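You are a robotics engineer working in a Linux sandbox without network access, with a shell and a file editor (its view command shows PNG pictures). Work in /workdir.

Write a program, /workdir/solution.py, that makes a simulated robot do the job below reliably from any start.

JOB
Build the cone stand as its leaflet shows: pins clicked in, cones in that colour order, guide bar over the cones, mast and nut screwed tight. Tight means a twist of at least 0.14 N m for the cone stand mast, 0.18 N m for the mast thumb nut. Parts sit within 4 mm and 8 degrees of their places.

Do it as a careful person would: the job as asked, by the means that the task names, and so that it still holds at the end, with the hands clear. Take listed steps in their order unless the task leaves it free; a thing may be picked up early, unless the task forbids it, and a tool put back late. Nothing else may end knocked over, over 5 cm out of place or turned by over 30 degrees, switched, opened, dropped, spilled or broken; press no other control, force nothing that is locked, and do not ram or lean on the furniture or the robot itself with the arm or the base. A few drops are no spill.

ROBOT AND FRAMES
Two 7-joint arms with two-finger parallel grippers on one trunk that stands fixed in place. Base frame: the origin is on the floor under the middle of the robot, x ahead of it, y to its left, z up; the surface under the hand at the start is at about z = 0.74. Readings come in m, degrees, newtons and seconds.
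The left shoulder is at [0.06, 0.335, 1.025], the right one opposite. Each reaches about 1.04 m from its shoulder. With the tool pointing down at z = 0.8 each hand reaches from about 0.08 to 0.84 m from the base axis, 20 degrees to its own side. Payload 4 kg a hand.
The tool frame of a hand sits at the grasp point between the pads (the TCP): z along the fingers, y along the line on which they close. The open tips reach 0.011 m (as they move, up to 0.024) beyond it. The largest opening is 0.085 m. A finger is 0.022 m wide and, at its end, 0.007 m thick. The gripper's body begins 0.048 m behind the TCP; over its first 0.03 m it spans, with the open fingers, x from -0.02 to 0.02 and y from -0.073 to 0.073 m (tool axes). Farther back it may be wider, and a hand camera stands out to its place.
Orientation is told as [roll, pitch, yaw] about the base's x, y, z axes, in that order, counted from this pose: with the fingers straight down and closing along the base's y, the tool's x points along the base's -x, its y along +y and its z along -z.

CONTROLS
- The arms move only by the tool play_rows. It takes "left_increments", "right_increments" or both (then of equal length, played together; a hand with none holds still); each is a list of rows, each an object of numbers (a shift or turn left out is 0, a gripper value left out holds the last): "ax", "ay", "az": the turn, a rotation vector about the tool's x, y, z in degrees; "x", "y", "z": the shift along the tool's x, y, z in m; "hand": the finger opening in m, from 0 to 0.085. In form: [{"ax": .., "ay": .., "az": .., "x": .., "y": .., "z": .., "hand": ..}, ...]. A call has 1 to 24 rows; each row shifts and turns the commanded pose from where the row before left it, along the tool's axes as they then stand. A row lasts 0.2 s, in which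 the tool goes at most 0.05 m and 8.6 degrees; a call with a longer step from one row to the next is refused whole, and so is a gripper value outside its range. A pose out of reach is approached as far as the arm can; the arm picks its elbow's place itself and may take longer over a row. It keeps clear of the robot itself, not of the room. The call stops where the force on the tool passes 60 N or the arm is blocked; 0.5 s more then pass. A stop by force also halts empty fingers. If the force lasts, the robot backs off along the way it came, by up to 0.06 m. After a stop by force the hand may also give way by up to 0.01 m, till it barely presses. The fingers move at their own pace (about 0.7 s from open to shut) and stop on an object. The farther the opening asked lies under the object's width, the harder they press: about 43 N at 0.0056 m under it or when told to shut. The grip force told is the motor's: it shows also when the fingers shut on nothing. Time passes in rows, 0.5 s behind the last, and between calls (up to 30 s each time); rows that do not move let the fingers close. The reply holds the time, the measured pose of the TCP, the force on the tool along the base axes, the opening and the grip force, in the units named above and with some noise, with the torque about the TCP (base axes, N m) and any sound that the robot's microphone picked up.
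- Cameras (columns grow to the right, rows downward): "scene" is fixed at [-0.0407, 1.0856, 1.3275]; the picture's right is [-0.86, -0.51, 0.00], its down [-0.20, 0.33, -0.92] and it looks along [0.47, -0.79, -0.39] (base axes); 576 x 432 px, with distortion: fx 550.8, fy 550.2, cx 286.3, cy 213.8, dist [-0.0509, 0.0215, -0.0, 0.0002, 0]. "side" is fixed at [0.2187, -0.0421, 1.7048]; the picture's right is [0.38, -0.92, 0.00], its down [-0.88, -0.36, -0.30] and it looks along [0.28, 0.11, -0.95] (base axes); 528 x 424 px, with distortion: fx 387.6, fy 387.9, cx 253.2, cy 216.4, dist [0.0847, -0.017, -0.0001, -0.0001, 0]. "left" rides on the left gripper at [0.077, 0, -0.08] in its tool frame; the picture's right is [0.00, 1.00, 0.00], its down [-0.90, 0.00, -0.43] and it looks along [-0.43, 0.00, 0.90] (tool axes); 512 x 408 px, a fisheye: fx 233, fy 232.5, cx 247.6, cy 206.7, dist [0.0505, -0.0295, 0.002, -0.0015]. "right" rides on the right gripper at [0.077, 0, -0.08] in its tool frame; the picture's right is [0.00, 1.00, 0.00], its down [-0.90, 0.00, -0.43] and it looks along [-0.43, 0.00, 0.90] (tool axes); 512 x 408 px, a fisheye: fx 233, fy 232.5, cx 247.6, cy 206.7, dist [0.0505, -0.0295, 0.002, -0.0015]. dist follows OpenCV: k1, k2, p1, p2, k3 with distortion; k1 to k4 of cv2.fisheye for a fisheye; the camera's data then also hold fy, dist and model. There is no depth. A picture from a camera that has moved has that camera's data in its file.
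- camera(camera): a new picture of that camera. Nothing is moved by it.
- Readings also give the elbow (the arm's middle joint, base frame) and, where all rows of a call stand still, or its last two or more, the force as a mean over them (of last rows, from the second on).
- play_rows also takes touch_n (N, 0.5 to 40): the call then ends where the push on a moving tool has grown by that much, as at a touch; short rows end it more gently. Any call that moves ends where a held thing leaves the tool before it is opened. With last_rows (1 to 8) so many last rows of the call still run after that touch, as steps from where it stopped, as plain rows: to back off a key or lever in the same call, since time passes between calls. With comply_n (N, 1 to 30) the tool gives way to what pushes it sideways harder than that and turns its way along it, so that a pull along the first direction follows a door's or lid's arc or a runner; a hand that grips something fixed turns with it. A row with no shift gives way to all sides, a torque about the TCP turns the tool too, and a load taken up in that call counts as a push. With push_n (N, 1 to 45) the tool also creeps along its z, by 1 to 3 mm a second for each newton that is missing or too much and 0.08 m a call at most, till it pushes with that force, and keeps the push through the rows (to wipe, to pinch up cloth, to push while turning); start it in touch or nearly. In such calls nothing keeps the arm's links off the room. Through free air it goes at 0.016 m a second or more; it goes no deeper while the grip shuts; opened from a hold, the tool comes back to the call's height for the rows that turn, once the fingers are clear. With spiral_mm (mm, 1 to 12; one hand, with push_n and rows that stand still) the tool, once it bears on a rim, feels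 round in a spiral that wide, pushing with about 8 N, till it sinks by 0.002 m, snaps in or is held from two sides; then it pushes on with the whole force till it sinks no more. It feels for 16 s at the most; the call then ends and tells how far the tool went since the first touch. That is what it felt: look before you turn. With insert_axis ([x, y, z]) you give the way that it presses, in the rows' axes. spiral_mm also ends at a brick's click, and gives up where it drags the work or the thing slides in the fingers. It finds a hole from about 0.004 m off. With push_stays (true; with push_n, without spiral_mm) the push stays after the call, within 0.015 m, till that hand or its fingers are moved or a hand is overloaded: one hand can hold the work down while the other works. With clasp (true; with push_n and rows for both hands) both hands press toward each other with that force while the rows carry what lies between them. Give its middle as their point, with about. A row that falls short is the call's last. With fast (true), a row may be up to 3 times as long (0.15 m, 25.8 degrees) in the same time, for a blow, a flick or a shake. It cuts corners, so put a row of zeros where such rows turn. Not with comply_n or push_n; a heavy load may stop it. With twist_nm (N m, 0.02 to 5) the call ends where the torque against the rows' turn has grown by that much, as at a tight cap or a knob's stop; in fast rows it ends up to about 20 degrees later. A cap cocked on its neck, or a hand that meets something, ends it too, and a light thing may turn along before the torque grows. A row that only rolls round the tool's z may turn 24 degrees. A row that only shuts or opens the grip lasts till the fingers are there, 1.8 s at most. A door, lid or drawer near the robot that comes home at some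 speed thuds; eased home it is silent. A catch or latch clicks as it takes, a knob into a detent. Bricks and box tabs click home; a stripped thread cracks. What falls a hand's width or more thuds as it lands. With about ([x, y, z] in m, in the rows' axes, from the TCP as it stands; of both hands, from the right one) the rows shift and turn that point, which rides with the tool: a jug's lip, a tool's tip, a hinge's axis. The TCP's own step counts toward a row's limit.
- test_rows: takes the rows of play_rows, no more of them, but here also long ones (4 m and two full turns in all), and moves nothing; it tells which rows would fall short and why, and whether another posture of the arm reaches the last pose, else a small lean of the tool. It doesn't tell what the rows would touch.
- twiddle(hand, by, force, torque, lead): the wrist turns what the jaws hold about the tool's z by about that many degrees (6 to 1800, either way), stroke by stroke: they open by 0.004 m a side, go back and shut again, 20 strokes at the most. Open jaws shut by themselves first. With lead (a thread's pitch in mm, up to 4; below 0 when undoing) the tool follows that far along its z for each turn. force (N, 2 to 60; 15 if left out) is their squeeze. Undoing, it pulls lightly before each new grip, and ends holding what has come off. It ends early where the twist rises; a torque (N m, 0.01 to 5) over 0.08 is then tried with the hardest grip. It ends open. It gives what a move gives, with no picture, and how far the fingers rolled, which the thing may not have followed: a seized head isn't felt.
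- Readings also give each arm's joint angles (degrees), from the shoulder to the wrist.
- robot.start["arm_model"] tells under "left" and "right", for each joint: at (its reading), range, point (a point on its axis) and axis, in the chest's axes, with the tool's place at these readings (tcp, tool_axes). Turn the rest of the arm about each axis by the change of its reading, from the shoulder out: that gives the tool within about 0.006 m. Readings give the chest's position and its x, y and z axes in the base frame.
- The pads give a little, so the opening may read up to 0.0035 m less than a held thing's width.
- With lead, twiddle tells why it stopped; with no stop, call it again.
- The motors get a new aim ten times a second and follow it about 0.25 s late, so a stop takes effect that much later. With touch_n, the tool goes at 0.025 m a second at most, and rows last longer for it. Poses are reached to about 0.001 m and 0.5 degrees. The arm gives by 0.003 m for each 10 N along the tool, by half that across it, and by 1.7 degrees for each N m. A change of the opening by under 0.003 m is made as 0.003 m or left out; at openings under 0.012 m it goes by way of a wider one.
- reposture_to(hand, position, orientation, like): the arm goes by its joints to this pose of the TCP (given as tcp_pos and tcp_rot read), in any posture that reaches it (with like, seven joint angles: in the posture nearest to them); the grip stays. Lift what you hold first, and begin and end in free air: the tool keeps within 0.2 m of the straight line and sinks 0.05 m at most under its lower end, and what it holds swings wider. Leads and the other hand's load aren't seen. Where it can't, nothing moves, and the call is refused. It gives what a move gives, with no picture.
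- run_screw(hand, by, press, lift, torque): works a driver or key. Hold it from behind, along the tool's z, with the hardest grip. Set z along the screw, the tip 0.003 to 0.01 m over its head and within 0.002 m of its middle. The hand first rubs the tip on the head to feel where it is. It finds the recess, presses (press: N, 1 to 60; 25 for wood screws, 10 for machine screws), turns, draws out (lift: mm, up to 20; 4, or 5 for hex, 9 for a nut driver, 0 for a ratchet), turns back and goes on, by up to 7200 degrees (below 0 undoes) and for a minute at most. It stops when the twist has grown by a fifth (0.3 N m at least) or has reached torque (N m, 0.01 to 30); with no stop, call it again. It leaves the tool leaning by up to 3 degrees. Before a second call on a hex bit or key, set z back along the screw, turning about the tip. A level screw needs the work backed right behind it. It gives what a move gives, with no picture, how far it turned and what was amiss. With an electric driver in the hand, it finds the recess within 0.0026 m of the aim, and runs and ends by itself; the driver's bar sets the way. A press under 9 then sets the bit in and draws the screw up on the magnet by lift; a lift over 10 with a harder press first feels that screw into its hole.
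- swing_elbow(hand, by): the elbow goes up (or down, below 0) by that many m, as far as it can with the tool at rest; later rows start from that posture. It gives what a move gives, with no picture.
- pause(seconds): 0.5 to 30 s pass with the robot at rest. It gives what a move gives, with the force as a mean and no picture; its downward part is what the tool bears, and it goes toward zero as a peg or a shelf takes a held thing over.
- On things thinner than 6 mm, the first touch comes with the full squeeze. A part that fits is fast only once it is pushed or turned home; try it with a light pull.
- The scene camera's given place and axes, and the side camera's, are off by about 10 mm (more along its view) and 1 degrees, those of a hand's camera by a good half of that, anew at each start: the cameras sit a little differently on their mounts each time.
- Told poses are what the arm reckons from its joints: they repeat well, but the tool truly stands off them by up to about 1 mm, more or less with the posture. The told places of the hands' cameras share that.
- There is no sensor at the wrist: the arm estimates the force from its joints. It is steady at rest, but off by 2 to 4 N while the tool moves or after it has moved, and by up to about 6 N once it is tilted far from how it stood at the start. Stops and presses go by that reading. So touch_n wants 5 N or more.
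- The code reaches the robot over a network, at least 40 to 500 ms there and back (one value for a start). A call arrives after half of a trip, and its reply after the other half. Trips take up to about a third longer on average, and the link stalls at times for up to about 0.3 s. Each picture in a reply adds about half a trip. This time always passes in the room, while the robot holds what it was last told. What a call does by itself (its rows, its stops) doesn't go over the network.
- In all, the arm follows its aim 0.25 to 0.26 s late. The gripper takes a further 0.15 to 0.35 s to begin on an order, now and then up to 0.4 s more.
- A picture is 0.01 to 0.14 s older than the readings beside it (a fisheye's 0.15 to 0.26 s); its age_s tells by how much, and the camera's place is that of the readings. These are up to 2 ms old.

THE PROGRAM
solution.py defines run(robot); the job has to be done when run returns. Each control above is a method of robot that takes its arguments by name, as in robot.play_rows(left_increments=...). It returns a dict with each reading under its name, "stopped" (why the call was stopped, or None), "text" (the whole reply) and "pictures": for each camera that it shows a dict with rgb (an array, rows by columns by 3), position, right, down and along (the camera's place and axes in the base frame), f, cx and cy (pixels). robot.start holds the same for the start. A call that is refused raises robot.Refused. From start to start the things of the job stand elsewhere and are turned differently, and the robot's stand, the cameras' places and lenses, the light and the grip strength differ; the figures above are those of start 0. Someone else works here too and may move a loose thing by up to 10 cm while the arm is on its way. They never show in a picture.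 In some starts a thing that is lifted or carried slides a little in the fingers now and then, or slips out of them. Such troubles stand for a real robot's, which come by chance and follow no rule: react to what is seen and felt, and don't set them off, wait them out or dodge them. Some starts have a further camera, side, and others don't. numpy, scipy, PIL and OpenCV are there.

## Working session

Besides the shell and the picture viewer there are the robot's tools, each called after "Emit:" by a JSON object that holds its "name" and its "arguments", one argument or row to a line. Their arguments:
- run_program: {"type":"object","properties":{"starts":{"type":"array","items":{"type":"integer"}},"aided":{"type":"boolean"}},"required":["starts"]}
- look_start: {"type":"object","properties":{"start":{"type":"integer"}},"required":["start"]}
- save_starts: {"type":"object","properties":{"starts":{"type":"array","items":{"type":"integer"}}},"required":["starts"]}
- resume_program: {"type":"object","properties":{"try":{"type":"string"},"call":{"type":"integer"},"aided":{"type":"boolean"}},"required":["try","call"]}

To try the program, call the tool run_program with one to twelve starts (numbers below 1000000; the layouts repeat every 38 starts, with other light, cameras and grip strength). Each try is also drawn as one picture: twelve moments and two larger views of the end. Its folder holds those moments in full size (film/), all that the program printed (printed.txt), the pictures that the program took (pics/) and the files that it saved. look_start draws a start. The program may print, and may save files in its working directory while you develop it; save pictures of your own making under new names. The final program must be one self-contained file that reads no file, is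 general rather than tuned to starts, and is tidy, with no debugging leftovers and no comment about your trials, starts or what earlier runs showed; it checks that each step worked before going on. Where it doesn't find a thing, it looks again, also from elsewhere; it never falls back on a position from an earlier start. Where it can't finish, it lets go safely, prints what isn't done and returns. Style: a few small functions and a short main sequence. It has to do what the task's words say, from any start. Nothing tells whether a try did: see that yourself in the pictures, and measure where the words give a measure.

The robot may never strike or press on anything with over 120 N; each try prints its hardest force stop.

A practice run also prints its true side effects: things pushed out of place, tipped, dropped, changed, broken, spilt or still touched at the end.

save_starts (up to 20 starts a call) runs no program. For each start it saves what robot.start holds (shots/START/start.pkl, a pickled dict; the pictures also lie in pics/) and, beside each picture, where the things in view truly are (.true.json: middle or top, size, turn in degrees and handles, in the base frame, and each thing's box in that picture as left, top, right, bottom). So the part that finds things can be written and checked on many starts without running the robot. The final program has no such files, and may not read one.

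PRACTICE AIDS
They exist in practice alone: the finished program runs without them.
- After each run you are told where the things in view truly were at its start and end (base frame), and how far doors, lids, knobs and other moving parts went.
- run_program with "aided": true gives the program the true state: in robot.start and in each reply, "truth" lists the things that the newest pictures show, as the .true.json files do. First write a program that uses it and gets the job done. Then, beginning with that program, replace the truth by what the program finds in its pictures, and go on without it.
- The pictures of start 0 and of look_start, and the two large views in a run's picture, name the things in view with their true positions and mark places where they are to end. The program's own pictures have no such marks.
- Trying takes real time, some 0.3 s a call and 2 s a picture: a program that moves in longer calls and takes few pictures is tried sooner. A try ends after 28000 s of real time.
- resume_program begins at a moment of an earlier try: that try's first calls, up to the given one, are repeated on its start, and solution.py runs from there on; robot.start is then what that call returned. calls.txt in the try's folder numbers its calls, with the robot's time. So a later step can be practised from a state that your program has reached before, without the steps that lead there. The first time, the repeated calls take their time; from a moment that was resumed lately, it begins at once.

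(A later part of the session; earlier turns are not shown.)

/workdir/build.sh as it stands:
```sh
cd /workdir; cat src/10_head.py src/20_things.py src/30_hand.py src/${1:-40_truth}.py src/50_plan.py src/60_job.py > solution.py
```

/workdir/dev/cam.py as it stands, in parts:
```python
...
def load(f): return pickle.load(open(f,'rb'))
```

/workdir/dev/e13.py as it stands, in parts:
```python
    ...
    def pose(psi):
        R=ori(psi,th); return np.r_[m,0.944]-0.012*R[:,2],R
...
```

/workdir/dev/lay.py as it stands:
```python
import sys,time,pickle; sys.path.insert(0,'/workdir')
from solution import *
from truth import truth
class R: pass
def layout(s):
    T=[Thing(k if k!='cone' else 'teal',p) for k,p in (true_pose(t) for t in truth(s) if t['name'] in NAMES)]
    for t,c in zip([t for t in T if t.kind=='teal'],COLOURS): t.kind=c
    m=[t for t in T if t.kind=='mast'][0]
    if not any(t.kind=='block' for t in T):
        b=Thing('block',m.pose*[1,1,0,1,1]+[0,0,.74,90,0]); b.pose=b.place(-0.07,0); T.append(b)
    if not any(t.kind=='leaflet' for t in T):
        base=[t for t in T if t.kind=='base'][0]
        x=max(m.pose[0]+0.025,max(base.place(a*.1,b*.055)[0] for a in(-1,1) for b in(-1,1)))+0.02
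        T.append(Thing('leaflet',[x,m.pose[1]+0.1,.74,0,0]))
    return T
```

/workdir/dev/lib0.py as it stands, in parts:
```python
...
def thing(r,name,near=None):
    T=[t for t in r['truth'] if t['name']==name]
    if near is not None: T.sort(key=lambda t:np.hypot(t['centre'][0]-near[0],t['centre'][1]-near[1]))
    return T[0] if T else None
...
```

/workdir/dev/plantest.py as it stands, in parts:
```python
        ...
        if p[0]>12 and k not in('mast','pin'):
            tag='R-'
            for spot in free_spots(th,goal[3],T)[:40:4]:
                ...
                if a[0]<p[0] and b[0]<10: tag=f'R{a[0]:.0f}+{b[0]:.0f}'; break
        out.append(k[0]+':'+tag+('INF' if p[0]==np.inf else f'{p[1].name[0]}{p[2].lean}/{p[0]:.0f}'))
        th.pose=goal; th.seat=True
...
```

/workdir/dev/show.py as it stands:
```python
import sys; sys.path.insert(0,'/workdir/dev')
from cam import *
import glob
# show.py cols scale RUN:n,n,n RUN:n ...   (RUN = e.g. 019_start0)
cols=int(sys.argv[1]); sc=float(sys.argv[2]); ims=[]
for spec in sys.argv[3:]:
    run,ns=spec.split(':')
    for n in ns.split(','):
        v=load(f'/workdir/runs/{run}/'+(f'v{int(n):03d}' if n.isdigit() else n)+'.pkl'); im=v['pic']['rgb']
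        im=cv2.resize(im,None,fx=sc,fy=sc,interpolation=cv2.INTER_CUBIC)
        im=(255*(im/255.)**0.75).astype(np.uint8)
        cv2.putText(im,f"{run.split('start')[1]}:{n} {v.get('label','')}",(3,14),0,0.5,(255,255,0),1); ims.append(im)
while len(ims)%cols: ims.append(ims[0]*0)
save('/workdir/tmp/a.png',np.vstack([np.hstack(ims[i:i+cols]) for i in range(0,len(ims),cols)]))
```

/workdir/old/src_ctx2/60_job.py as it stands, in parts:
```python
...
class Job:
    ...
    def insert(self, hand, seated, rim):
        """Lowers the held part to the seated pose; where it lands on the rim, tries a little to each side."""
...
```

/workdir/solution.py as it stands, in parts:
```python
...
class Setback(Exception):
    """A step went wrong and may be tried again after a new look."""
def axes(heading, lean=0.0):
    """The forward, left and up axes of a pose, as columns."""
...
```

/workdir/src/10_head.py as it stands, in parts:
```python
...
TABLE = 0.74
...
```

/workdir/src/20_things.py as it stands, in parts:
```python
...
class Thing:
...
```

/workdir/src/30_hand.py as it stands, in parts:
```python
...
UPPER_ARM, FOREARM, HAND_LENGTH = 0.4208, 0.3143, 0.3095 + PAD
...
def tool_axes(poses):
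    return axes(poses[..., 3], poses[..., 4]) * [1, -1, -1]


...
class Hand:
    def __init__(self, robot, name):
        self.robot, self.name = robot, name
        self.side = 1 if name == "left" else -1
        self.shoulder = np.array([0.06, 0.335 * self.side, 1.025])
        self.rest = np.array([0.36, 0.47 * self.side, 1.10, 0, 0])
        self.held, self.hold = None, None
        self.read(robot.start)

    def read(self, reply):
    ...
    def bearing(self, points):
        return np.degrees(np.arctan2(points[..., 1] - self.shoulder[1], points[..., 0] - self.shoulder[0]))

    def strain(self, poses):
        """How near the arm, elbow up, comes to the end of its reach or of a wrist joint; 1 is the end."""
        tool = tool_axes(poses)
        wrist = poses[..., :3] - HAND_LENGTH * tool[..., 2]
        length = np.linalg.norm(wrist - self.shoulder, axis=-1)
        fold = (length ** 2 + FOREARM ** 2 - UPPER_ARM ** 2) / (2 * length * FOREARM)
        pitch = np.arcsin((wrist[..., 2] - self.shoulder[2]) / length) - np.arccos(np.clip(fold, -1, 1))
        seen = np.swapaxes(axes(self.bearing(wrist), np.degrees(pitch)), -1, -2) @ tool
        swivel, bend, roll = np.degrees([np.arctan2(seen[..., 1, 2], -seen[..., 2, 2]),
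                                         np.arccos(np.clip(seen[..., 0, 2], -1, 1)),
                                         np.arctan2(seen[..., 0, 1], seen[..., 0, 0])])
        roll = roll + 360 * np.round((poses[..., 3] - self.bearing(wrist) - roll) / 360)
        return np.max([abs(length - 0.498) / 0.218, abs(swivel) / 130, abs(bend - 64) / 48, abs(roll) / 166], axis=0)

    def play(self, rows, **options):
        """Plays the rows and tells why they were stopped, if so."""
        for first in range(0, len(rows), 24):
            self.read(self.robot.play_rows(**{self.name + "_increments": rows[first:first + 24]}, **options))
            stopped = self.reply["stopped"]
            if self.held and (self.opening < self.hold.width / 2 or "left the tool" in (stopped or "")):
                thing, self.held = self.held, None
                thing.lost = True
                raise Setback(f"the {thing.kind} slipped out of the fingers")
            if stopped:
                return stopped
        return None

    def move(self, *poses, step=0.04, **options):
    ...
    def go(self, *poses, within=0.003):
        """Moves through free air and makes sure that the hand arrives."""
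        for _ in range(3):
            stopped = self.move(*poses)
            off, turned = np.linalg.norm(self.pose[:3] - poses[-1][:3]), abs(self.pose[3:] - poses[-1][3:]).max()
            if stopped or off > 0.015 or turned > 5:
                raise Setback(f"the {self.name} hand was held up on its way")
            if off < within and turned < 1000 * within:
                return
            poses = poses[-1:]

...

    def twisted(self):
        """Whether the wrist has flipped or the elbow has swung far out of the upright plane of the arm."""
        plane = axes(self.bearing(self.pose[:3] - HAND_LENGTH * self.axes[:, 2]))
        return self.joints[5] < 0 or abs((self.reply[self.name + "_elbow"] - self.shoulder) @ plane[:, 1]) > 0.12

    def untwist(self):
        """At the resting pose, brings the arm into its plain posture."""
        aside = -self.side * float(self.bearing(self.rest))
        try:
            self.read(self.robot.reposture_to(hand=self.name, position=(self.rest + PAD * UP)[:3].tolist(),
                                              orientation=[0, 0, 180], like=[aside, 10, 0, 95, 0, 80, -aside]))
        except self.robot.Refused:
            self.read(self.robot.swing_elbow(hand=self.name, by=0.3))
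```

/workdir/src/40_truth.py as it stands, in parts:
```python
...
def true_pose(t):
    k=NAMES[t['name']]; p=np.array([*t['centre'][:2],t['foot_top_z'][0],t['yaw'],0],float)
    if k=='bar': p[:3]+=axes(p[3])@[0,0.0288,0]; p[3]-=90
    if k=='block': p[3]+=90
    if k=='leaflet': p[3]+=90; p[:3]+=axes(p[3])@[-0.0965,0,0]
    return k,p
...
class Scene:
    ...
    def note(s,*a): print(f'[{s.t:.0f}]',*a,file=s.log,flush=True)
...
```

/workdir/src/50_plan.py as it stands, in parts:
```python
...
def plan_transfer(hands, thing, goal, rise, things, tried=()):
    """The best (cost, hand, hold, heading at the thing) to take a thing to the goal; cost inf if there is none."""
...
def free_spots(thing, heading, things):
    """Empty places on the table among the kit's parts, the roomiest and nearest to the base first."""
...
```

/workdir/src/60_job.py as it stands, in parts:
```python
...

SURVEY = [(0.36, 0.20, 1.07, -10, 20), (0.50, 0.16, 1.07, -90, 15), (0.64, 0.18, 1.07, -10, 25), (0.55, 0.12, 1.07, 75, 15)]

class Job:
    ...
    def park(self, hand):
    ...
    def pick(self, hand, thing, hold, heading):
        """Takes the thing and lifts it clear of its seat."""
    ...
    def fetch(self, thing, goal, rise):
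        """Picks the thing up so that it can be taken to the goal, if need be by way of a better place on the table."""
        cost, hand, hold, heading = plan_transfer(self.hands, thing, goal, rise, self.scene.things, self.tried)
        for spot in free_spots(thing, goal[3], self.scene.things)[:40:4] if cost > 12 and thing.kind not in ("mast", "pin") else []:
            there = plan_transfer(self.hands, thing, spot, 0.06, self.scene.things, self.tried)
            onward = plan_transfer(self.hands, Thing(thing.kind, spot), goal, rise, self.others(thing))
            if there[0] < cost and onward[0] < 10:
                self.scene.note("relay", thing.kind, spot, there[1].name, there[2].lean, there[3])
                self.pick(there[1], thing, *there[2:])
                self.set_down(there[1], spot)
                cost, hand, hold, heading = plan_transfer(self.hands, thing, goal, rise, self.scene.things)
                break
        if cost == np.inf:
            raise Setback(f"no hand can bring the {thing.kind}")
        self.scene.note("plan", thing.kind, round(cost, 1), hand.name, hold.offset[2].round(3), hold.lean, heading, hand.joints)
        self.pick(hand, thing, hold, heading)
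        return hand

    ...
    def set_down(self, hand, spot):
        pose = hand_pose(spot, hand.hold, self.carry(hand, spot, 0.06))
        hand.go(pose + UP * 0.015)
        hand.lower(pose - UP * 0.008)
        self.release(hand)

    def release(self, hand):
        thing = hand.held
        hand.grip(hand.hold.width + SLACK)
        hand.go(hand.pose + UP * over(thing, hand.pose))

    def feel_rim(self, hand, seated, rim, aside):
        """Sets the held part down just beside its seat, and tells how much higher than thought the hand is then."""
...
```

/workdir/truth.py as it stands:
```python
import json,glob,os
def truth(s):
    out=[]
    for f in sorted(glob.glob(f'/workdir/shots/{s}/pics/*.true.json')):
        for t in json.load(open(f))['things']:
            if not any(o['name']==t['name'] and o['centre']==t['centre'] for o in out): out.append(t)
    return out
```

```bash
cd /workdir; python - <<'E'
p='src/30_hand.py'; s=open(p).read()
s=s.replace("np.array([0.36, 0.47 * self.side, 1.10, 0, 0])","np.array([0.43, 0.53 * self.side, 1.09, 0, 0])")
a=s.index('    def strain'); b=s.index('    def play')
s=s[:a]+'''    def strain(self, poses):
        """How near the arm, elbow up, comes to the end of its reach or of a joint, or to standing upright; 1 is the end."""
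        tool = tool_axes(poses)
        wrist = poses[..., :3] - HAND_LENGTH * tool[..., 2]
        length = np.linalg.norm(wrist - self.shoulder, axis=-1)
        slope = np.degrees(np.arcsin((wrist[..., 2] - self.shoulder[2]) / length))
        upper, fore = (np.degrees(np.arccos(np.clip((length ** 2 + a ** 2 - b ** 2) / (2 * length * a), -1, 1)))
                       for a, b in ((UPPER_ARM, FOREARM), (FOREARM, UPPER_ARM)))
        seen = np.swapaxes(axes(self.bearing(wrist), slope - fore), -1, -2) @ tool
        swivel, bend, roll = np.degrees([np.arctan2(seen[..., 1, 2], -seen[..., 2, 2]),
                                         np.arccos(np.clip(seen[..., 0, 2], -1, 1)),
                                         np.arctan2(seen[..., 0, 1], seen[..., 0, 0])])
        roll = roll + 360 * np.round((poses[..., 3] - self.bearing(wrist) - roll) / 360)
        return np.max([abs(length - 0.498) / 0.218, (slope + upper - 30) / 52,
                       abs(swivel) / 130, abs(bend - 64) / 48, abs(roll) / 166], axis=0)

'''+s[b:]
a=s.index('    def twisted'); b=s.index('    def untwist')
s=s[:a]+'''    def twisted(self):
        """Whether the shoulder or the wrist has flipped, or the elbow has swung far out of the arm's upright plane."""
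        plane = axes(self.bearing(self.pose[:3] - HAND_LENGTH * self.axes[:, 2]))
        aside = (self.reply[self.name + "_elbow"] - self.shoulder) @ plane[:, 1]
        return min(self.joints[1], self.joints[5]) < 0 or abs(aside) > 0.12

'''+s[b:]
s=s.replace("like=[aside, 10, 0, 95, 0, 80, -aside]","like=[aside, 15, 0, 80, 0, 85, -aside]")
s=s.replace('''raise Setback(f"the {self.name} hand was held up on its way")''','''raise Setback(f"the {self.name} hand was held up on its way {stopped} {self.pose} {poses[-1]} {[l for l in self.reply['text'].splitlines() if 'reach' in l]}")''')
open(p,'w').write(s)
p='src/60_job.py'; s=open(p).read()
s=s.replace("(0.36, 0.20, 1.07, -10, 20)","(0.47, 0.18, 1.07, -160, 0), (0.47, 0.22, 1.07, -20, 5)").replace(", (0.50, 0.16, 1.07, -90, 15), (0.64, 0.18, 1.07, -10, 25)",", (0.66, 0.16, 1.07, -10, 25)").replace("(0.47, 0.18, 1.07, -160, 0), ","(0.47, 0.18, 1.07, -160, 0), (0.52, 0.16, 1.07, -90, 15), ")
open(p,'w').write(s)
E
grep -n "^SURVEY" src/60_job.py; sh build.sh; cat >> solution.py <<'E'

def run(robot):
    job = Job(robot)
    for h in job.hands:
        print(h.pose,h.joints,h.twisted(), h.strain(np.array(SURVEY)*[1,h.side,1,h.side,1]).round(2), h.strain(h.rest))
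        job.park(h); print(h.pose,h.joints,h.twisted())
    h=job.hands[0]
    for v in SURVEY[::-1]:
        h.move(np.array(v)); print(h.pose,h.joints,h.twisted())
E
```

```text
3:SURVEY = [(0.47, 0.18, 1.07, -160, 0), (0.52, 0.16, 1.07, -90, 15), (0.47, 0.22, 1.07, -20, 5), (0.66, 0.16, 1.07, -10, 25), (0.55, 0.12, 1.07, 75, 15)]
```

Emit:
{"name": "resume_program", "arguments": {
  "try": "029_start38",
  "call": 17,
  "aided": true
}}

```text
start 38: the program ran to its end; ended at 57 s after 8 calls; force stops 0; side effects: none; picture: runs/031_start38/film.png
truly, at the start (base frame, m): cone stand base middle [0.64, 0.242, 0.748], turned 173.0 degrees; cone holder middle [0.504, -0.136, 0.762], turned -121.0 degrees; hemming thread cone middle [0.722, -0.131, 0.789], turned -26.0 degrees; cone holder middle [0.518, -0.015, 0.762], turned -178.0 degrees; hemming thread cone middle [0.606, -0.113, 0.789], turned -156.0 degrees; cone holder middle [0.465, 0.105, 0.762], turned 31.0 degrees; hemming thread cone middle [0.392, -0.048, 0.789], turned -34.0 degrees; thread guide bar middle [0.381, 0.317, 0.746], turned -7.0 degrees; cone stand mast middle [0.729, 0.084, 0.869], turned -86.0 degrees; spool pin middle [0.585, 0.075, 0.796], turned -86.0 degrees; spool pin middle [0.63, 0.078, 0.796], turned -86.0 degrees; spool pin middle [0.675, 0.081, 0.796], turned -86.0 degrees; mast thumb nut middle [0.638, 0.003, 0.747], turned 75.0 degrees; pin block middle [0.66, 0.08, 0.753], turned -86.0 degrees; cone stand leaflet middle [0.878, 0.138, 0.873], turned -89.0 degrees; quilt block frame middle [0.595, 0.535, 0.749], turned -90.0 degrees
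truly, at the end (base frame, m): cone stand base middle [0.64, 0.242, 0.748], turned 173.0 degrees; cone holder middle [0.504, -0.136, 0.762], turned -121.0 degrees; hemming thread cone middle [0.722, -0.131, 0.789], turned -26.0 degrees; cone holder middle [0.518, -0.015, 0.762], turned -178.0 degrees; hemming thread cone middle [0.606, -0.113, 0.789], turned -156.0 degrees; cone holder middle [0.465, 0.105, 0.762], turned 31.0 degrees; hemming thread cone middle [0.392, -0.048, 0.789], turned -34.0 degrees; thread guide bar middle [0.381, 0.317, 0.746], turned -7.0 degrees; cone stand mast middle [0.729, 0.084, 0.869], turned -86.0 degrees; spool pin middle [0.585, 0.075, 0.796], turned -86.0 degrees; spool pin middle [0.63, 0.078, 0.796], turned -86.0 degrees; spool pin middle [0.675, 0.081, 0.796], turned -86.0 degrees; mast thumb nut middle [0.638, 0.003, 0.747], turned 75.0 degrees; pin block middle [0.66, 0.08, 0.753], turned -86.0 degrees
[ 0.535  0.143  1.071 69.648 13.9  ] [175.4, -51.2, 90.3, 64.2, 64.9, 115.2, -130.4] True [0.84 0.73 0.92 0.67 0.73] 0.8769247927345123
[ 0.43  0.53  1.09 -0.   -0.  ] [-27.3, 14.7, 2.0, 79.1, -0.6, 86.3, 29.3] False
[ 0.36 -0.47  1.1  -0.1  -0.2 ] [-10.3, 2.2, 15.7, 92.3, -0.5, 85.7, 25.9] False [0.84 0.73 0.92 0.67 0.73] 0.8769247927345123
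[ 0.43  -0.531  1.09  -0.1   -0.3  ] [-15.2, 15.0, 18.4, 79.2, -4.6, 86.8, 33.1] False
[ 0.55   0.12   1.069 74.927 15.4  ] [49.2, 36.8, 38.8, 55.3, -6.7, 94.8, -91.9] False
[ 0.66   0.16   1.071 -9.928 25.2  ] [27.7, 25.0, 17.1, 73.9, -6.9, 56.9, -1.3] False
[  0.47   0.22   1.07 -19.8    5.2 ] [25.5, 11.4, 13.8, 87.4, -3.5, 76.3, 8.4] False
[  0.52    0.16    1.07  -90.352  15.   ] [12.7, 21.9, 3.4, 74.4, -16.3, 81.8, 82.9] False
[   0.47     0.18     1.071 -160.1     -0.   ] [12.9, 17.6, -10.1, 78.9, 3.1, 83.8, 137.2] False
```

```bash
cd /workdir; sh build.sh; python - <<'E'
s=open('dev/lay.py').read()
s=s.replace("    if not any(t.kind=='leaflet' for t in T):\n        base","""    if not any(t.kind=='leaflet' for t in T):
        import glob
        for f in glob.glob('/workdir/runs/*/v00[2-7].pkl'):
            if int(f.split('_start')[1].split('/')[0])%38==s%38:
                c=[t for t in pickle.load(open(f,'rb')).get('truth',[]) if t['name']=='cone stand leaflet']
                if c: T.append(Thing(*true_pose(c[0]))); break
    if not any(t.kind=='leaflet' for t in T):
        base""")
open('dev/lay.py','w').write(s)
E
(timeout 550 python dev/plantest.py $(seq 0 18) > tmp/pt1.txt &  timeout 550 python dev/plantest.py $(seq 19 37) > tmp/pt2.txt; wait); cat tmp/pt1.txt tmp/pt2.txt | grep -E 'INF|NO|/[0-9][0-9]|\?|R'
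```

```text
11 m:l-40/4 [18:100] p:l0/1 p:l25/2 p:l15/1 h:l0/2 h:l25/3 h:l25/3 o:l15/1 t:r35/6 p:l15/1 b:R2+5INF n:l25/3 [18:90] 4s
14 m:l-40/4 [18:100] p:l0/0 p:l25/2 p:l15/1 h:l0/2 h:l25/3 h:r25/3 o:l15/1 t:l15/1 p:l15/1 b:R4+5INF n:l15/7 [18:100] 5s
15 m:r-40/6 [10:140] p:l15/3 p:l25/2 p:l25/2 h:l15/3 h:l25/3 h:r35/5 o:l15/4 t:l45/5 p:l15/1 b:R1+4INF n:r25/3 [10:140] 5s
25 m:l-40/2 [0:280] p:l15/1 p:l0/4 p:l0/1 h:l15/2 h:l0/4 h:l0/2 o:l15/1 t:l45/8 p:l15/1 b:R3+3INF n:l15/2 [0:280] 5s
28 m:r-40/5 [10:120] p:r25/2 p:l45/8 p:l25/1 h:r25/3 h:R-INF h:R0+2l45/12 o:r25/2 t:l45/10 p:R1+1r65/15 b:r35/6 n:l15/2 [10:120] 13s
```

```bash
cd /workdir; python dev/p3.py 28 5; python - <<'E'
import sys; sys.path.insert(0,'dev')
from lay import *
for t in layout(28): print(t.kind,t.pose.round(3))
E
python dev/show.py 3 0.9 029_start66:0,1,2,3,6,8
```

```text
28 holder [  0.766  -0.217   0.74  -93.      0.   ] [ 0.752  0.103  0.756 -2.     0.   ]
inf
0 l - - | 0 r - - | 15 l - 13/inf@-80 | 15 r 17/0@10 - | 25 l - 15/inf@-90 | 25 r 17/1@-30 5/inf@10 | 35 l 1/inf@-40 12/inf@-90 | 35 r 14/2@90 9/inf@-10 | 45 l 6/inf@-70 12/7@-90 | 45 r 14/4@90 8/inf@-20 | 55 l 5/inf@-70 11/inf@-90 | 55 r 10/4@70 9/inf@-20 | 65 l 6/inf@-80 10/inf@-90 | 65 r 10/6@70 8/inf@-20 | 
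base [ 0.731  0.104  0.74  88.     0.   ]
holder [ 0.52 -0.18  0.74 84.    0.  ]
orange [ 0.681 -0.206  0.74  36.     0.   ]
holder [  0.766  -0.217   0.74  -93.      0.   ]
teal [ 0.523 -0.317  0.74  61.     0.   ]
holder [  0.738  -0.313   0.74  -87.      0.   ]
pink [   0.834   -0.315    0.74  -132.       0.   ]
bar [  0.48    0.107   0.74  -41.      0.   ]
mast [ 7.70e-01 -4.80e-02  7.56e-01 -8.60e+01  0.00e+00]
pin [ 6.25e-01 -5.70e-02  7.56e-01 -8.60e+01  0.00e+00]
pin [ 6.70e-01 -5.40e-02  7.56e-01 -8.60e+01  0.00e+00]
pin [ 7.15e-01 -5.10e-02  7.56e-01 -8.60e+01  0.00e+00]
nut [   0.595   -0.158    0.74  -119.       0.   ]
block [ 0.7   -0.052  0.74   4.     0.   ]
leaflet [ 0.829 -0.029  0.74  -1.     0.   ]
```

View /workdir/tmp/a.png

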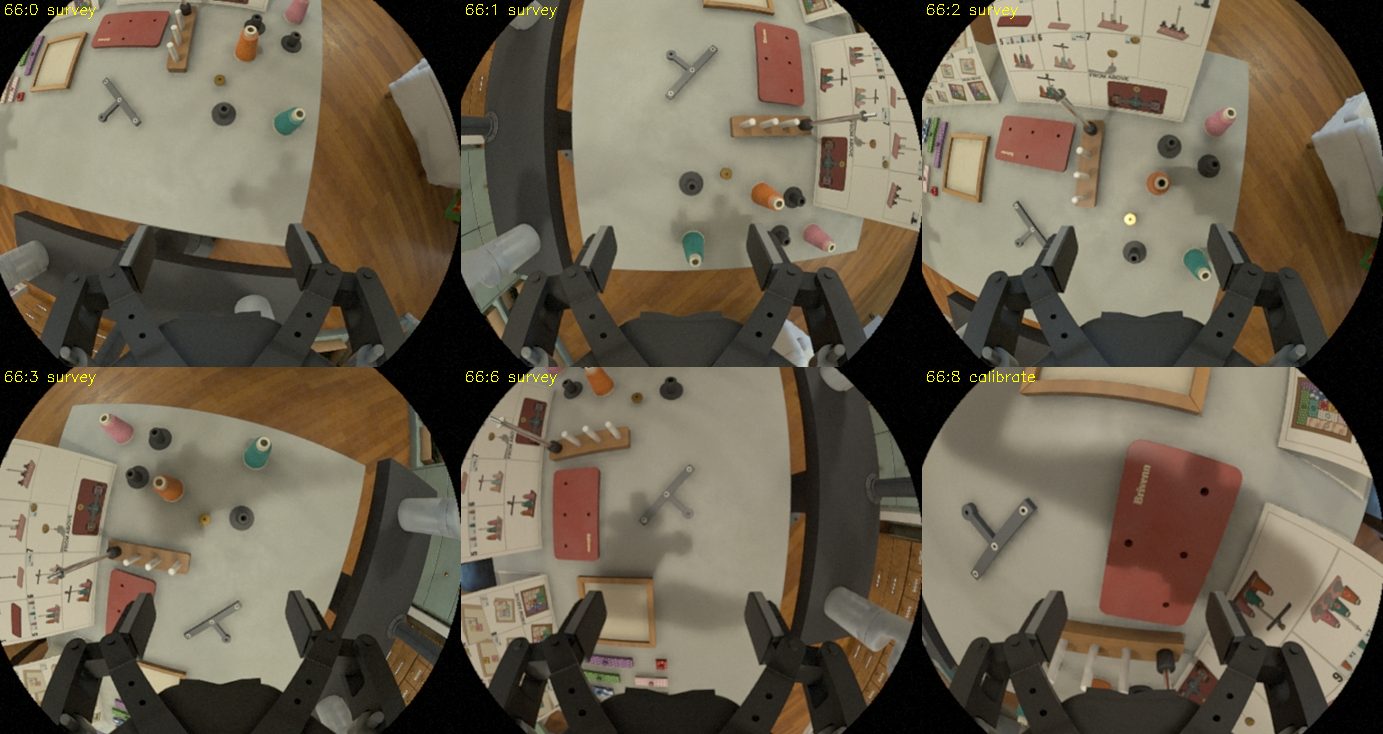

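```bash
cd /workdir; python - <<'E'
p='src/50_plan.py'; s=open(p).read()
s+='''

def plan_relay(hands, thing, goal, rise, things, tried=()):
    """The best (cost, spot, plan to there) to take a thing to the goal by way of a spot on the table."""
    others, best = [other for other in things if other is not thing], (np.inf, None, None)
    for spot in free_spots(thing, goal[3], things)[:48:4]:
        onward = plan_transfer(hands, Thing(thing.kind, spot), goal, rise, others)[0]
        if onward + 1 < best[0]:
            there = plan_transfer(hands, thing, spot, 0.06, things, tried)
            best = min(best, (there[0] + onward, spot, there[1:]), key=lambda relay: relay[0])
    return best
'''
open(p,'w').write(s)
p='src/60_job.py'; s=open(p).read()
a=s.index('        for spot in free_spots'); b=s.index('        if cost == np.inf:')
s=s[:a]+'''        if cost > 12 and thing.kind not in ("mast", "pin"):
            relay_cost, spot, first = plan_relay(self.hands, thing, goal, rise, self.scene.things, self.tried)
            if relay_cost + 5 < cost:
                self.scene.note("relay", thing.kind, spot, first[0].name, first[1].lean, first[2])
                self.pick(first[0], thing, *first[1:])
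                self.set_down(first[0], spot)
                cost, hand, hold, heading = plan_transfer(self.hands, thing, goal, rise, self.scene.things)
'''+s[b:]
s=s.replace('''        self.release(hand)

    def release''','''        thing = hand.held
        self.release(hand)
        thing.pose[[2, 4]] = TABLE, 0

    def release''')
open(p,'w').write(s)
s=open('dev/plantest.py').read()
a=s.index("            tag='R-'"); b=s.index("        out.append(k[0]")
s=s[:a]+"            c,spot,f=plan_relay(hands,th,goal,rim+.014,T); tag=f'R{c:.0f}_'\n"+s[b:]
open('dev/plantest.py','w').write(s)
E
sh build.sh; python dev/plantest.py 28 11 25
```

```text
28 m:r-40/5 [10:120] p:r25/2 p:l45/8 p:l25/1 h:r25/3 h:R12_INF h:R3_l45/12 o:r25/2 t:l45/10 p:R2_r65/15 b:r35/6 n:l15/2 [10:120] 20s
11 m:l-40/4 [18:100] p:l0/1 p:l25/2 p:l15/1 h:l0/2 h:l25/3 h:l25/3 o:l15/1 t:r35/6 p:l15/1 b:R6_INF n:l25/3 [18:90] 7s
25 m:l-40/2 [0:280] p:l15/1 p:l0/4 p:l0/1 h:l15/2 h:l0/4 h:l0/2 o:l15/1 t:l45/8 p:l15/1 b:R6_INF n:l15/2 [0:280] 8s
```

Emit:
{"name": "run_program", "arguments": {
  "starts": [38,66,49,71],
  "aided": true
}}

```text
start 38: the program ran to its end; ended at 32 s after 20 calls; force stops 0; side effects: none; picture: runs/032_start38/film.png
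truly, at the start (base frame, m): cone stand base middle [0.64, 0.242, 0.748], turned 173.0 degrees; cone holder middle [0.504, -0.136, 0.762], turned -121.0 degrees; hemming thread cone middle [0.722, -0.131, 0.789], turned -26.0 degrees; cone holder middle [0.518, -0.015, 0.762], turned -178.0 degrees; hemming thread cone middle [0.606, -0.113, 0.789], turned -156.0 degrees; cone holder middle [0.465, 0.105, 0.762], turned 31.0 degrees; hemming thread cone middle [0.392, -0.048, 0.789], turned -34.0 degrees; thread guide bar middle [0.381, 0.317, 0.746], turned -7.0 degrees; cone stand mast middle [0.729, 0.084, 0.869], turned -86.0 degrees; spool pin middle [0.585, 0.075, 0.796], turned -86.0 degrees; spool pin middle [0.63, 0.078, 0.796], turned -86.0 degrees; spool pin middle [0.675, 0.081, 0.796], turned -86.0 degrees; mast thumb nut middle [0.638, 0.003, 0.747], turned 75.0 degrees; pin block middle [0.66, 0.08, 0.753], turned -86.0 degrees; cone stand leaflet middle [0.878, 0.138, 0.873], turned -89.0 degrees; quilt block frame middle [0.595, 0.535, 0.749], turned -90.0 degrees
truly, at the end (base frame, m): cone stand base middle [0.64, 0.242, 0.748], turned 173.0 degrees; cone holder middle [0.504, -0.136, 0.762], turned -121.0 degrees; hemming thread cone middle [0.722, -0.131, 0.789], turned -26.0 degrees; cone holder middle [0.518, -0.015, 0.762], turned -178.0 degrees; hemming thread cone middle [0.606, -0.113, 0.789], turned -156.0 degrees; cone holder middle [0.465, 0.105, 0.762], turned 31.0 degrees; hemming thread cone middle [0.392, -0.048, 0.789], turned -34.0 degrees; thread guide bar middle [0.381, 0.317, 0.746], turned -7.0 degrees; cone stand mast middle [0.729, 0.084, 0.869], turned -86.0 degrees; spool pin middle [0.585, 0.075, 0.796], turned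 -86.0 degrees; spool pin middle [0.63, 0.078, 0.796], turned -86.0 degrees; spool pin middle [0.675, 0.081, 0.796], turned -86.0 degrees; mast thumb nut middle [0.638, 0.003, 0.747], turned 75.0 degrees; pin block middle [0.66, 0.08, 0.753], turned -86.0 degrees; cone stand leaflet middle [0.878, 0.138, 0.873], turned -89.0 degrees
not done: the left hand was held up on its way None [ 0.543  0.148  1.069 70.024 14.1  ] [ 0.55  0.12  1.07 75.   15.  ] ['left hand out of reach, approached as far as the arm can: row 11 (row 11: joint 1 at its end (1 is at the shoulder); short by 0.029 m and 5.0 degrees)']

start 66: the program ran to its end; ended at 399 s after 244 calls; force stops 0; side effects: none; picture: runs/032_start66/film.png
truly, at the start (base frame, m): cone stand base middle [0.731, 0.104, 0.748], turned 88.0 degrees; cone holder middle [0.52, -0.18, 0.762], turned 84.0 degrees; hemming thread cone middle [0.681, -0.206, 0.789], turned 36.0 degrees; cone holder middle [0.766, -0.217, 0.762], turned -93.0 degrees; hemming thread cone middle [0.523, -0.317, 0.789], turned 61.0 degrees; cone holder middle [0.738, -0.313, 0.762], turned -87.0 degrees; hemming thread cone middle [0.834, -0.315, 0.789], turned -132.0 degrees; thread guide bar middle [0.502, 0.088, 0.746], turned 49.0 degrees; cone stand mast middle [0.77, -0.048, 0.869], turned -86.0 degrees; spool pin middle [0.625, -0.057, 0.796], turned -86.0 degrees; spool pin middle [0.67, -0.054, 0.796], turned -86.0 degrees; spool pin middle [0.715, -0.051, 0.796], turned -86.0 degrees; mast thumb nut middle [0.595, -0.158, 0.747], turned -119.0 degrees; pin block middle [0.7, -0.052, 0.753], turned -86.0 degrees; quilt block frame middle [0.645, 0.335, 0.749], turned -90.0 degrees
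truly, at the end (base frame, m): cone stand base middle [0.73, 0.104, 0.748], turned 88.0 degrees; cone holder middle [0.52, -0.18, 0.762], turned 84.0 degrees; hemming thread cone middle [0.681, -0.206, 0.789], turned 36.0 degrees; cone holder middle [0.766, -0.217, 0.762], turned -93.0 degrees; hemming thread cone middle [0.523, -0.317, 0.789], turned 61.0 degrees; cone holder middle [0.738, -0.313, 0.762], turned -87.0 degrees; hemming thread cone middle [0.834, -0.315, 0.789], turned -132.0 degrees; thread guide bar middle [0.502, 0.088, 0.746], turned 49.0 degrees; cone stand mast middle [0.693, 0.105, 0.859], turned -76.0 degrees; spool pin middle [0.635, 0.016, 0.746], turned -1.0 degrees; spool pin middle [0.67, -0.054, 0.796], turned -86.0 degrees; spool pin middle [0.715, -0.051, 0.796], turned -86.0 degrees; mast thumb nut middle [0.595, -0.158, 0.747], turned -119.0 degrees; pin block middle [0.7, -0.052, 0.753], turned -86.0 degrees; cone stand leaflet middle [0.925, -0.031, 0.873], turned -91.0 degrees; quilt block frame middle [0.645, 0.335, 0.749], turned -90.0 degrees
not done: gave up

start 49: the program ran to its end; ended at 1381 s after 766 calls; force stops 0; side effects: none; picture: runs/032_start49/film.png
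truly, at the start (base frame, m): cone stand base middle [0.729, 0.221, 0.748], turned -82.0 degrees; cone holder middle [0.442, 0.26, 0.762], turned 58.0 degrees; hemming thread cone middle [0.645, -0.045, 0.789], turned 69.0 degrees; cone holder middle [0.674, -0.186, 0.762], turned -5.0 degrees; hemming thread cone middle [0.898, -0.156, 0.789], turned 175.0 degrees; cone holder middle [0.439, 0.024, 0.762], turned -22.0 degrees; hemming thread cone middle [0.405, 0.104, 0.789], turned 93.0 degrees; thread guide bar middle [0.565, 0.26, 0.746], turned 87.0 degrees; cone stand mast middle [0.749, 0.05, 0.869], turned -87.0 degrees; spool pin middle [0.604, 0.041, 0.796], turned -87.0 degrees; spool pin middle [0.649, 0.044, 0.796], turned -87.0 degrees; spool pin middle [0.694, 0.047, 0.796], turned -87.0 degrees; mast thumb nut middle [0.739, -0.097, 0.747], turned 81.0 degrees; pin block middle [0.679, 0.046, 0.753], turned -87.0 degrees; quilt block frame middle [0.645, 0.485, 0.749], turned -90.0 degrees
truly, at the end (base frame, m): cone stand base middle [0.729, 0.221, 0.748], turned -82.0 degrees; cone holder middle [0.698, 0.287, 0.778], turned 58.0 degrees; hemming thread cone middle [0.699, 0.287, 0.81], turned 69.0 degrees; cone holder middle [0.717, 0.148, 0.778], turned 45.0 degrees; hemming thread cone middle [0.707, 0.218, 0.81], turned -175.0 degrees; cone holder middle [0.707, 0.218, 0.778], turned -2.0 degrees; hemming thread cone middle [0.718, 0.149, 0.81], turned 92.0 degrees; thread guide bar middle [0.739, 0.22, 0.952], turned -79.0 degrees; cone stand mast middle [0.767, 0.226, 0.859], turned -63.0 degrees; spool pin middle [0.698, 0.287, 0.787], turned -86.0 degrees; spool pin middle [0.707, 0.218, 0.787], turned -38.0 degrees; spool pin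 middle [0.717, 0.148, 0.786], turned -74.0 degrees; mast thumb nut middle [0.767, 0.226, 0.966], turned 69.0 degrees; square patch middle [0.545, 0.635, 0.753], turned -90.0 degrees; quilt block frame middle [0.645, 0.485, 0.749], turned -90.0 degrees; strip patch middle [0.575, 0.7, 0.753], turned -90.0 degrees

start 71: the program ran to its end; ended at 532 s after 437 calls; force stops 0; side effects: none; picture: runs/032_start71/film.png
truly, at the start (base frame, m): cone stand base middle [0.543, -0.044, 0.748], turned 92.0 degrees; cone holder middle [0.811, 0.317, 0.762], turned 122.0 degrees; hemming thread cone middle [0.499, 0.293, 0.789], turned 104.0 degrees; cone holder middle [0.748, 0.22, 0.762], turned -83.0 degrees; hemming thread cone middle [0.536, 0.21, 0.789], turned 22.0 degrees; cone holder middle [0.666, 0.218, 0.762], turned -50.0 degrees; hemming thread cone middle [0.754, 0.104, 0.789], turned 18.0 degrees; thread guide bar middle [0.728, -0.054, 0.746], turned -117.0 degrees; cone stand mast middle [0.468, 0.119, 0.869], turned 83.0 degrees; spool pin middle [0.612, 0.101, 0.796], turned 83.0 degrees; spool pin middle [0.567, 0.106, 0.796], turned 83.0 degrees; spool pin middle [0.522, 0.112, 0.796], turned 83.0 degrees; mast thumb nut middle [0.715, -0.204, 0.747], turned 80.0 degrees; pin block middle [0.537, 0.11, 0.753], turned 83.0 degrees; cone stand leaflet middle [0.326, 0.065, 0.873], turned 90.0 degrees; quilt block frame middle [0.605, -0.335, 0.749], turned 90.0 degrees
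truly, at the end (base frame, m): cone stand base middle [0.543, -0.044, 0.748], turned 92.0 degrees; cone holder middle [0.562, 0.026, 0.778], turned 92.0 degrees; hemming thread cone middle [0.566, -0.113, 0.81], turned 144.0 degrees; cone holder middle [0.565, -0.044, 0.778], turned -143.0 degrees; hemming thread cone middle [0.736, 0.157, 0.76], turned -23.0 degrees; cone holder middle [0.567, -0.113, 0.778], turned -53.0 degrees; hemming thread cone middle [0.756, 0.103, 0.789], turned 18.0 degrees; thread guide bar middle [0.728, -0.054, 0.746], turned -117.0 degrees; cone stand mast middle [0.505, -0.046, 0.859], turned 94.0 degrees; spool pin middle [0.562, 0.026, 0.786], turned 85.0 degrees; spool pin middle [0.565, -0.044, 0.786], turned -167.0 degrees; spool pin middle [0.567, -0.113, 0.786], turned 79.0 degrees; mast thumb nut middle [0.715, -0.204, 0.747], turned 80.0 degrees; pin block middle [0.537, 0.11, 0.753], turned 83.0 degrees; quilt block leaflet middle [0.326, -0.455, 0.873], turned 90.0 degrees; strip patch middle [0.525, -0.55, 0.753], turned 90.0 degrees
not done: gave up
```

```bash
cd /workdir; cut -c1-230 runs/032_start66/log.txt | grep -v "  stroke" | tail -32; echo; python - <<'E'
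import pickle
for s in (0,8,16,28,33,11,5,20):
    st=pickle.load(open(f'shots/{s}/start.pkl','rb')); print(s,st['left_joint angles'],st['right_joint angles'],st['left_tcp_pos'])
E
```

```text
[47] [('base', [0.731, 0.104, 0.74, 88.0, 0.0]), ('holder', [0.52, -0.18, 0.74, 84.0, 0.0]), ('orange', [0.681, -0.206, 0.74, 36.0, 0.0]), ('holder', [0.766, -0.217, 0.74, -93.0, 0.0]), ('teal', [0.523, -0.317, 0.74, 61.0, 0.0]), 
[90] plan mast 4.7 right 0.071 -40 170.0 [18.4, 67.7, -56.7, 40.3, 50.4, 87.5, 102.2]
[108] v20 gripped mast: hand [ 0.3  0.9 41.6] tilt 0 yaw 104 w 0.0095
[111] v21 lifted mast: hand [ 0.1  0.8 41.8] tilt 0 yaw 104 w 0.0095
[114] v22 confirm base mast: hand [ 0.2  0.3 41.9] tilt 0 yaw 104 w 0.0095
[114]    joints [  0.694   0.106   0.841 179.707 -40.   ] [27.5, 63.4, -42.2, 66.0, 86.6, 58.9, 87.5]
[114] rim 0.1
[114] touch 7 [ 0.475  0.065 -4.9  ]
[121] v23 seated mast: hand [ 0.4  0.4 41.4] tilt 0 yaw 104 w 0.0095
[125] v24 fitted mast base(0.73,0.104,0.74 y88 t0) mast(0.693,0.105,0.751 y-76 t0)
[125] strokes left 10 40.0 -80.0 [2.2, 16.6, 43.3, 80.3, -11.6, 87.4, 40.4]
[313] v26 stroke base(0.73,0.104,0.74 y88 t0) mast(0.693,0.105,0.746 y-76 t0)
[313] plan pin 1.8 right 0.047 25 -10.0 [-48.1, 17.3, -27.7, 77.6, 7.8, 86.8, 21.2]
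[333] v29 gripped pin: hand [-0.5 -0.4 -6.8] tilt 0 yaw 284 w 0.0115
[336] v30 lifted pin: hand [-0.4  0.2 -6.2] tilt 0 yaw 284 w 0.0115
[336] SETBACK the pin slipped out of the fingers [[-4.9, 15.7, 33.1, 79.6, -8.8, 87.4, 37.3], [23.2, 40.1, -19.2, 79.6, 38.7, 47.6, -62.0]]
[341] v31 recover base(0.73,0.104,0.74 y88 t0) pin(0.635,0.016,0.738 y-1 t90) pin(0.67,-0.054,0.756 y-86 t0)
[341] MOVED pin [ 0.641 -0.034  0.867 -2.915  0.3  ] [ 0.635  0.016  0.738 -1.     0.   ] tilt 90 hand [ 0.641 -0.034  0.943 -2.973 25.1  ] target None
[341] plan pin 1.9 left 0.045 15 0.0 [-4.9, 15.7, 33.1, 79.6, -8.8, 87.4, 37.3]
[351] SETBACK pin lies [[43.1, 46.5, 20.8, 71.2, -9.3, 51.5, -25.0], [-45.6, 16.2, -24.4, 78.1, 7.0, 86.8, 21.7]]
[355] v33 recover base(0.73,0.104,0.74 y88 t0) pin(0.635,0.016,0.738 y-1 t90)
[355] plan pin 2.2 right 0.045 15 10.0 [-45.6, 16.2, -24.4, 78.1, 7.0, 86.8, 21.7]
[365] SETBACK pin lies [[-5.2, 15.9, 32.9, 80.1, -8.9, 86.6, 37.8], [22.9, 49.2, -22.8, 67.1, 28.9, 55.1, -40.7]]
[369] v35 recover base(0.73,0.104,0.74 y88 t0) pin(0.635,0.016,0.738 y-1 t90)
[369] plan pin 2.3 left 0.047 25 20.0 [-5.2, 15.9, 32.9, 80.1, -8.9, 86.6, 37.8]
[379] SETBACK pin lies [[54.6, 48.1, 30.4, 75.0, -2.1, 46.5, -54.8], [-44.7, 16.1, -21.8, 78.5, 5.6, 86.3, 23.4]]
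[383] v37 recover base(0.73,0.104,0.74 y88 t0) pin(0.635,0.016,0.738 y-1 t90)
[383] plan pin 3.2 right 0.047 35 -10.0 [-44.7, 16.1, -21.8, 78.5, 5.6, 86.3, 23.4]
[396] SETBACK pin lies [[-5.3, 15.8, 32.5, 79.4, -8.4, 87.4, 37.0], [39.8, 45.0, -7.0, 82.4, 51.9, 43.0, -90.2]]
[399] v39 recover base(0.73,0.104,0.74 y88 t0) pin(0.635,0.016,0.738 y-1 t90)

0 [1.4, 10.4, -22.8, 88.3, 4.0, 82.2, 155.7] [-1.6, 19.6, -40.2, 81.4, 12.5, 83.6, 141.5] [0.4144, 0.1989, 1.0875]
8 [-39.2, 41.6, -71.6, 83.5, 39.3, 83.0, 147.5] [15.3, 21.1, -22.8, 76.4, 8.0, 84.1, 142.4] [0.5266, 0.3385, 0.999]
16 [-12.2, 35.3, -52.2, 83.5, 28.1, 75.0, 137.8] [-16.3, 30.1, -54.6, 77.2, 24.2, 84.8, 143.2] [0.513, 0.179, 0.983]
28 [6.7, 34.4, -32.3, 73.1, 18.0, 77.5, 141.7] [-44.9, 30.9, -82.2, 84.5, 30.7, 90.7, 144.4] [0.5313, 0.1127, 0.9981]
33 [-12.1, 29.6, -43.8, 86.1, 21.1, 72.8, 145.8] [-13.4, 32.3, -50.9, 82.6, 25.2, 77.0, 141.2] [0.5032, 0.2062, 0.9916]
11 [-11.4, 26.4, -39.5, 85.4, 17.0, 74.3, 150.5] [-17.7, 30.7, -49.6, 89.4, 24.2, 71.1, 144.1] [0.4985, 0.2162, 1.0107]
5 [-28.8, 35.4, -71.9, 84.2, 33.6, 84.4, 137.0] [-6.4, 19.9, -44.0, 87.4, 13.9, 78.4, 141.2] [0.49, 0.2359, 1.0348]
20 [-37.2, 21.3, -61.1, 84.8, 18.7, 84.7, 156.2] [10.0, 36.8, -32.2, 70.1, 19.1, 78.2, 139.1] [0.4573, 0.2937, 1.0828]
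```

```bash
cd /workdir; cut -c1-200 runs/032_start71/log.txt | grep -v "  stroke" | tail -28; echo; grep -E "SETBACK|UNTWIST|MOVED|relay" runs/032_start49/log.txt | cut -c1-250
```

```text
[453] v67 seated holder: hand [ -0.2  -0.7 -14.5] tilt 0 yaw 132 w 0.0256
[456] v68 fitted holder base(0.543,-0.044,0.74 y92 t0) holder(0.562,0.026,0.756 y92 t0) pin(0.562,0.026,0.746 y85 t1)
[456] plan orange 0.8 left 0.101 15 -50.0 [28.6, 40.3, -1.5, 91.9, -3.2, 33.3, 12.5]
[468] v71 gripped orange: hand [  0.   -0.1 -52.6] tilt 0 yaw 154 w 0.0216
[471] v72 lifted orange: hand [ -1.   -0.1 -52.9] tilt 1 yaw 154 w 0.0216
[475] v73 confirm base orange: hand [ -1.   -0.7 -53.4] tilt 0 yaw 154 w 0.0216
[475]    joints [ 0.568 -0.113  0.941 -9.9   15.3  ] [48.0, 44.9, 6.3, 58.3, 4.5, 64.3, -35.6]
[475] peck 0 0.4 [1.6 0.3 0.3]
[481] v74 seated orange: hand [ -1.3  -0.2 -53. ] tilt 0 yaw 154 w 0.0216
[484] v75 fitted orange base(0.543,-0.044,0.74 y92 t0) cone(0.566,-0.113,0.761 y144 t0) holder(0.567,-0.113,0.756 y-53 t0) pin(0.567,-0.113,0.746 y79 t0)
[484] plan teal 1.1 left 0.101 15 -110.0 [48.2, 47.3, 6.4, 64.5, 4.7, 55.7, -36.8]
[495] v78 gripped teal: hand [  0.5  -0.1 -52.6] tilt 0 yaw 132 w 0.022
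[498] v79 lifted teal: hand [  0.8   0.5 -52. ] tilt 0 yaw 132 w 0.022
[498] SETBACK the teal slipped out of the fingers [[-5.2, 43.1, -36.8, 71.5, 9.8, 74.4, 95.4], [-28.7, 14.8, -0.3, 78.8, 0.3, 86.6, 28.3]]
[503] v80 recover base(0.543,-0.044,0.74 y92 t0) cone(0.736,0.157,0.718 y-23 t96) block(0.537,0.11,0.74 y83 t0)
[503] MOVED teal [   0.553    0.132    0.835 -122.151    0.1  ] [  0.736   0.157   0.718 -23.      0.   ] tilt 96 hand [   0.553    0.132    0.967 -122.152   15.   ] target None
[503] plan teal 1.9 left 0.103 25 -70.0 [-5.1, 41.6, -37.2, 68.3, 9.0, 78.7, 95.2]
[507] SETBACK teal lies [[-6.3, 56.2, -25.9, 56.9, -0.9, 58.0, 64.0], [-28.7, 14.8, -0.3, 78.8, 0.3, 86.6, 28.3]]
[510] v82 recover base(0.543,-0.044,0.74 y92 t0) cone(0.736,0.157,0.718 y-23 t96)
[510] plan teal 2.9 left 0.099 0 -90.0 [-6.4, 54.7, -26.2, 54.4, -1.4, 61.9, 63.3]
[514] SETBACK teal lies [[11.4, 66.4, -15.9, 25.2, 14.7, 89.2, 72.0], [-28.7, 14.8, -0.3, 78.8, 0.3, 86.6, 28.3]]
[517] v84 recover base(0.543,-0.044,0.74 y92 t0) cone(0.736,0.157,0.718 y-23 t96)
[517] plan teal 3.2 left 0.103 35 -70.0 [12.1, 66.6, -15.6, 19.2, 14.6, 94.8, 72.8]
[522] SETBACK teal lies [[-14.5, 57.3, -32.8, 63.8, -6.9, 49.9, 72.4], [-28.7, 14.8, -0.3, 78.8, 0.3, 86.6, 28.3]]
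[525] v86 recover base(0.543,-0.044,0.74 y92 t0) cone(0.736,0.157,0.718 y-23 t96)
[525] plan teal 4.4 left 0.101 15 -60.0 [-14.3, 55.2, -32.9, 62.2, -7.1, 53.2, 70.9]
[529] SETBACK teal lies [[2.9, 54.9, -16.2, 53.1, 2.6, 62.6, 47.8], [-28.7, 14.8, -0.3, 78.8, 0.3, 86.6, 28.3]]
[532] v88 recover base(0.543,-0.044,0.74 y92 t0) cone(0.736,0.157,0.718 y-23 t96)

[854] relay bar [   0.48    0.08    0.74 -172.      0.  ] left 0 -3.0
```

```bash
cd /workdir; python - <<'E'
import pickle,glob
print([ (int(f[-7:-4]),pickle.load(open(f,'rb'))['label'].replace('confirm ','c:')) for f in sorted(glob.glob('runs/032_start49/v*.pkl')) if 'confirm' in pickle.load(open(f,'rb'))['label']])
E
python dev/show.py 3 0.9 032_start66:31,32,34 032_start71:80,81,83
```

```text
[(18, 'c:mast'), (19, 'c:mast'), (22, 'c:base'), (25, 'c:base'), (27, 'c:pin'), (28, 'c:pin'), (31, 'c:base'), (34, 'c:pin'), (35, 'c:pin'), (38, 'c:base'), (41, 'c:pin'), (42, 'c:pin'), (45, 'c:base'), (48, 'c:holder'), (49, 'c:holder'), (52, 'c:base'), (55, 'c:holder'), (56, 'c:holder'), (59, 'c:base'), (62, 'c:holder'), (63, 'c:holder'), (66, 'c:base'), (69, 'c:orange'), (70, 'c:orange'), (73, 'c:base'), (76, 'c:teal'), (77, 'c:teal'), (80, 'c:base'), (83, 'c:pink'), (84, 'c:pink'), (87, 'c:base'), (90, 'c:bar'), (91, 'c:bar'), (94, 'c:bar'), (95, 'c:bar'), (98, 'c:base'), (101, 'c:nut'), (102, 'c:nut'), (105, 'c:base'), (108, 'c:base'), (112, 'c:base')]
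```

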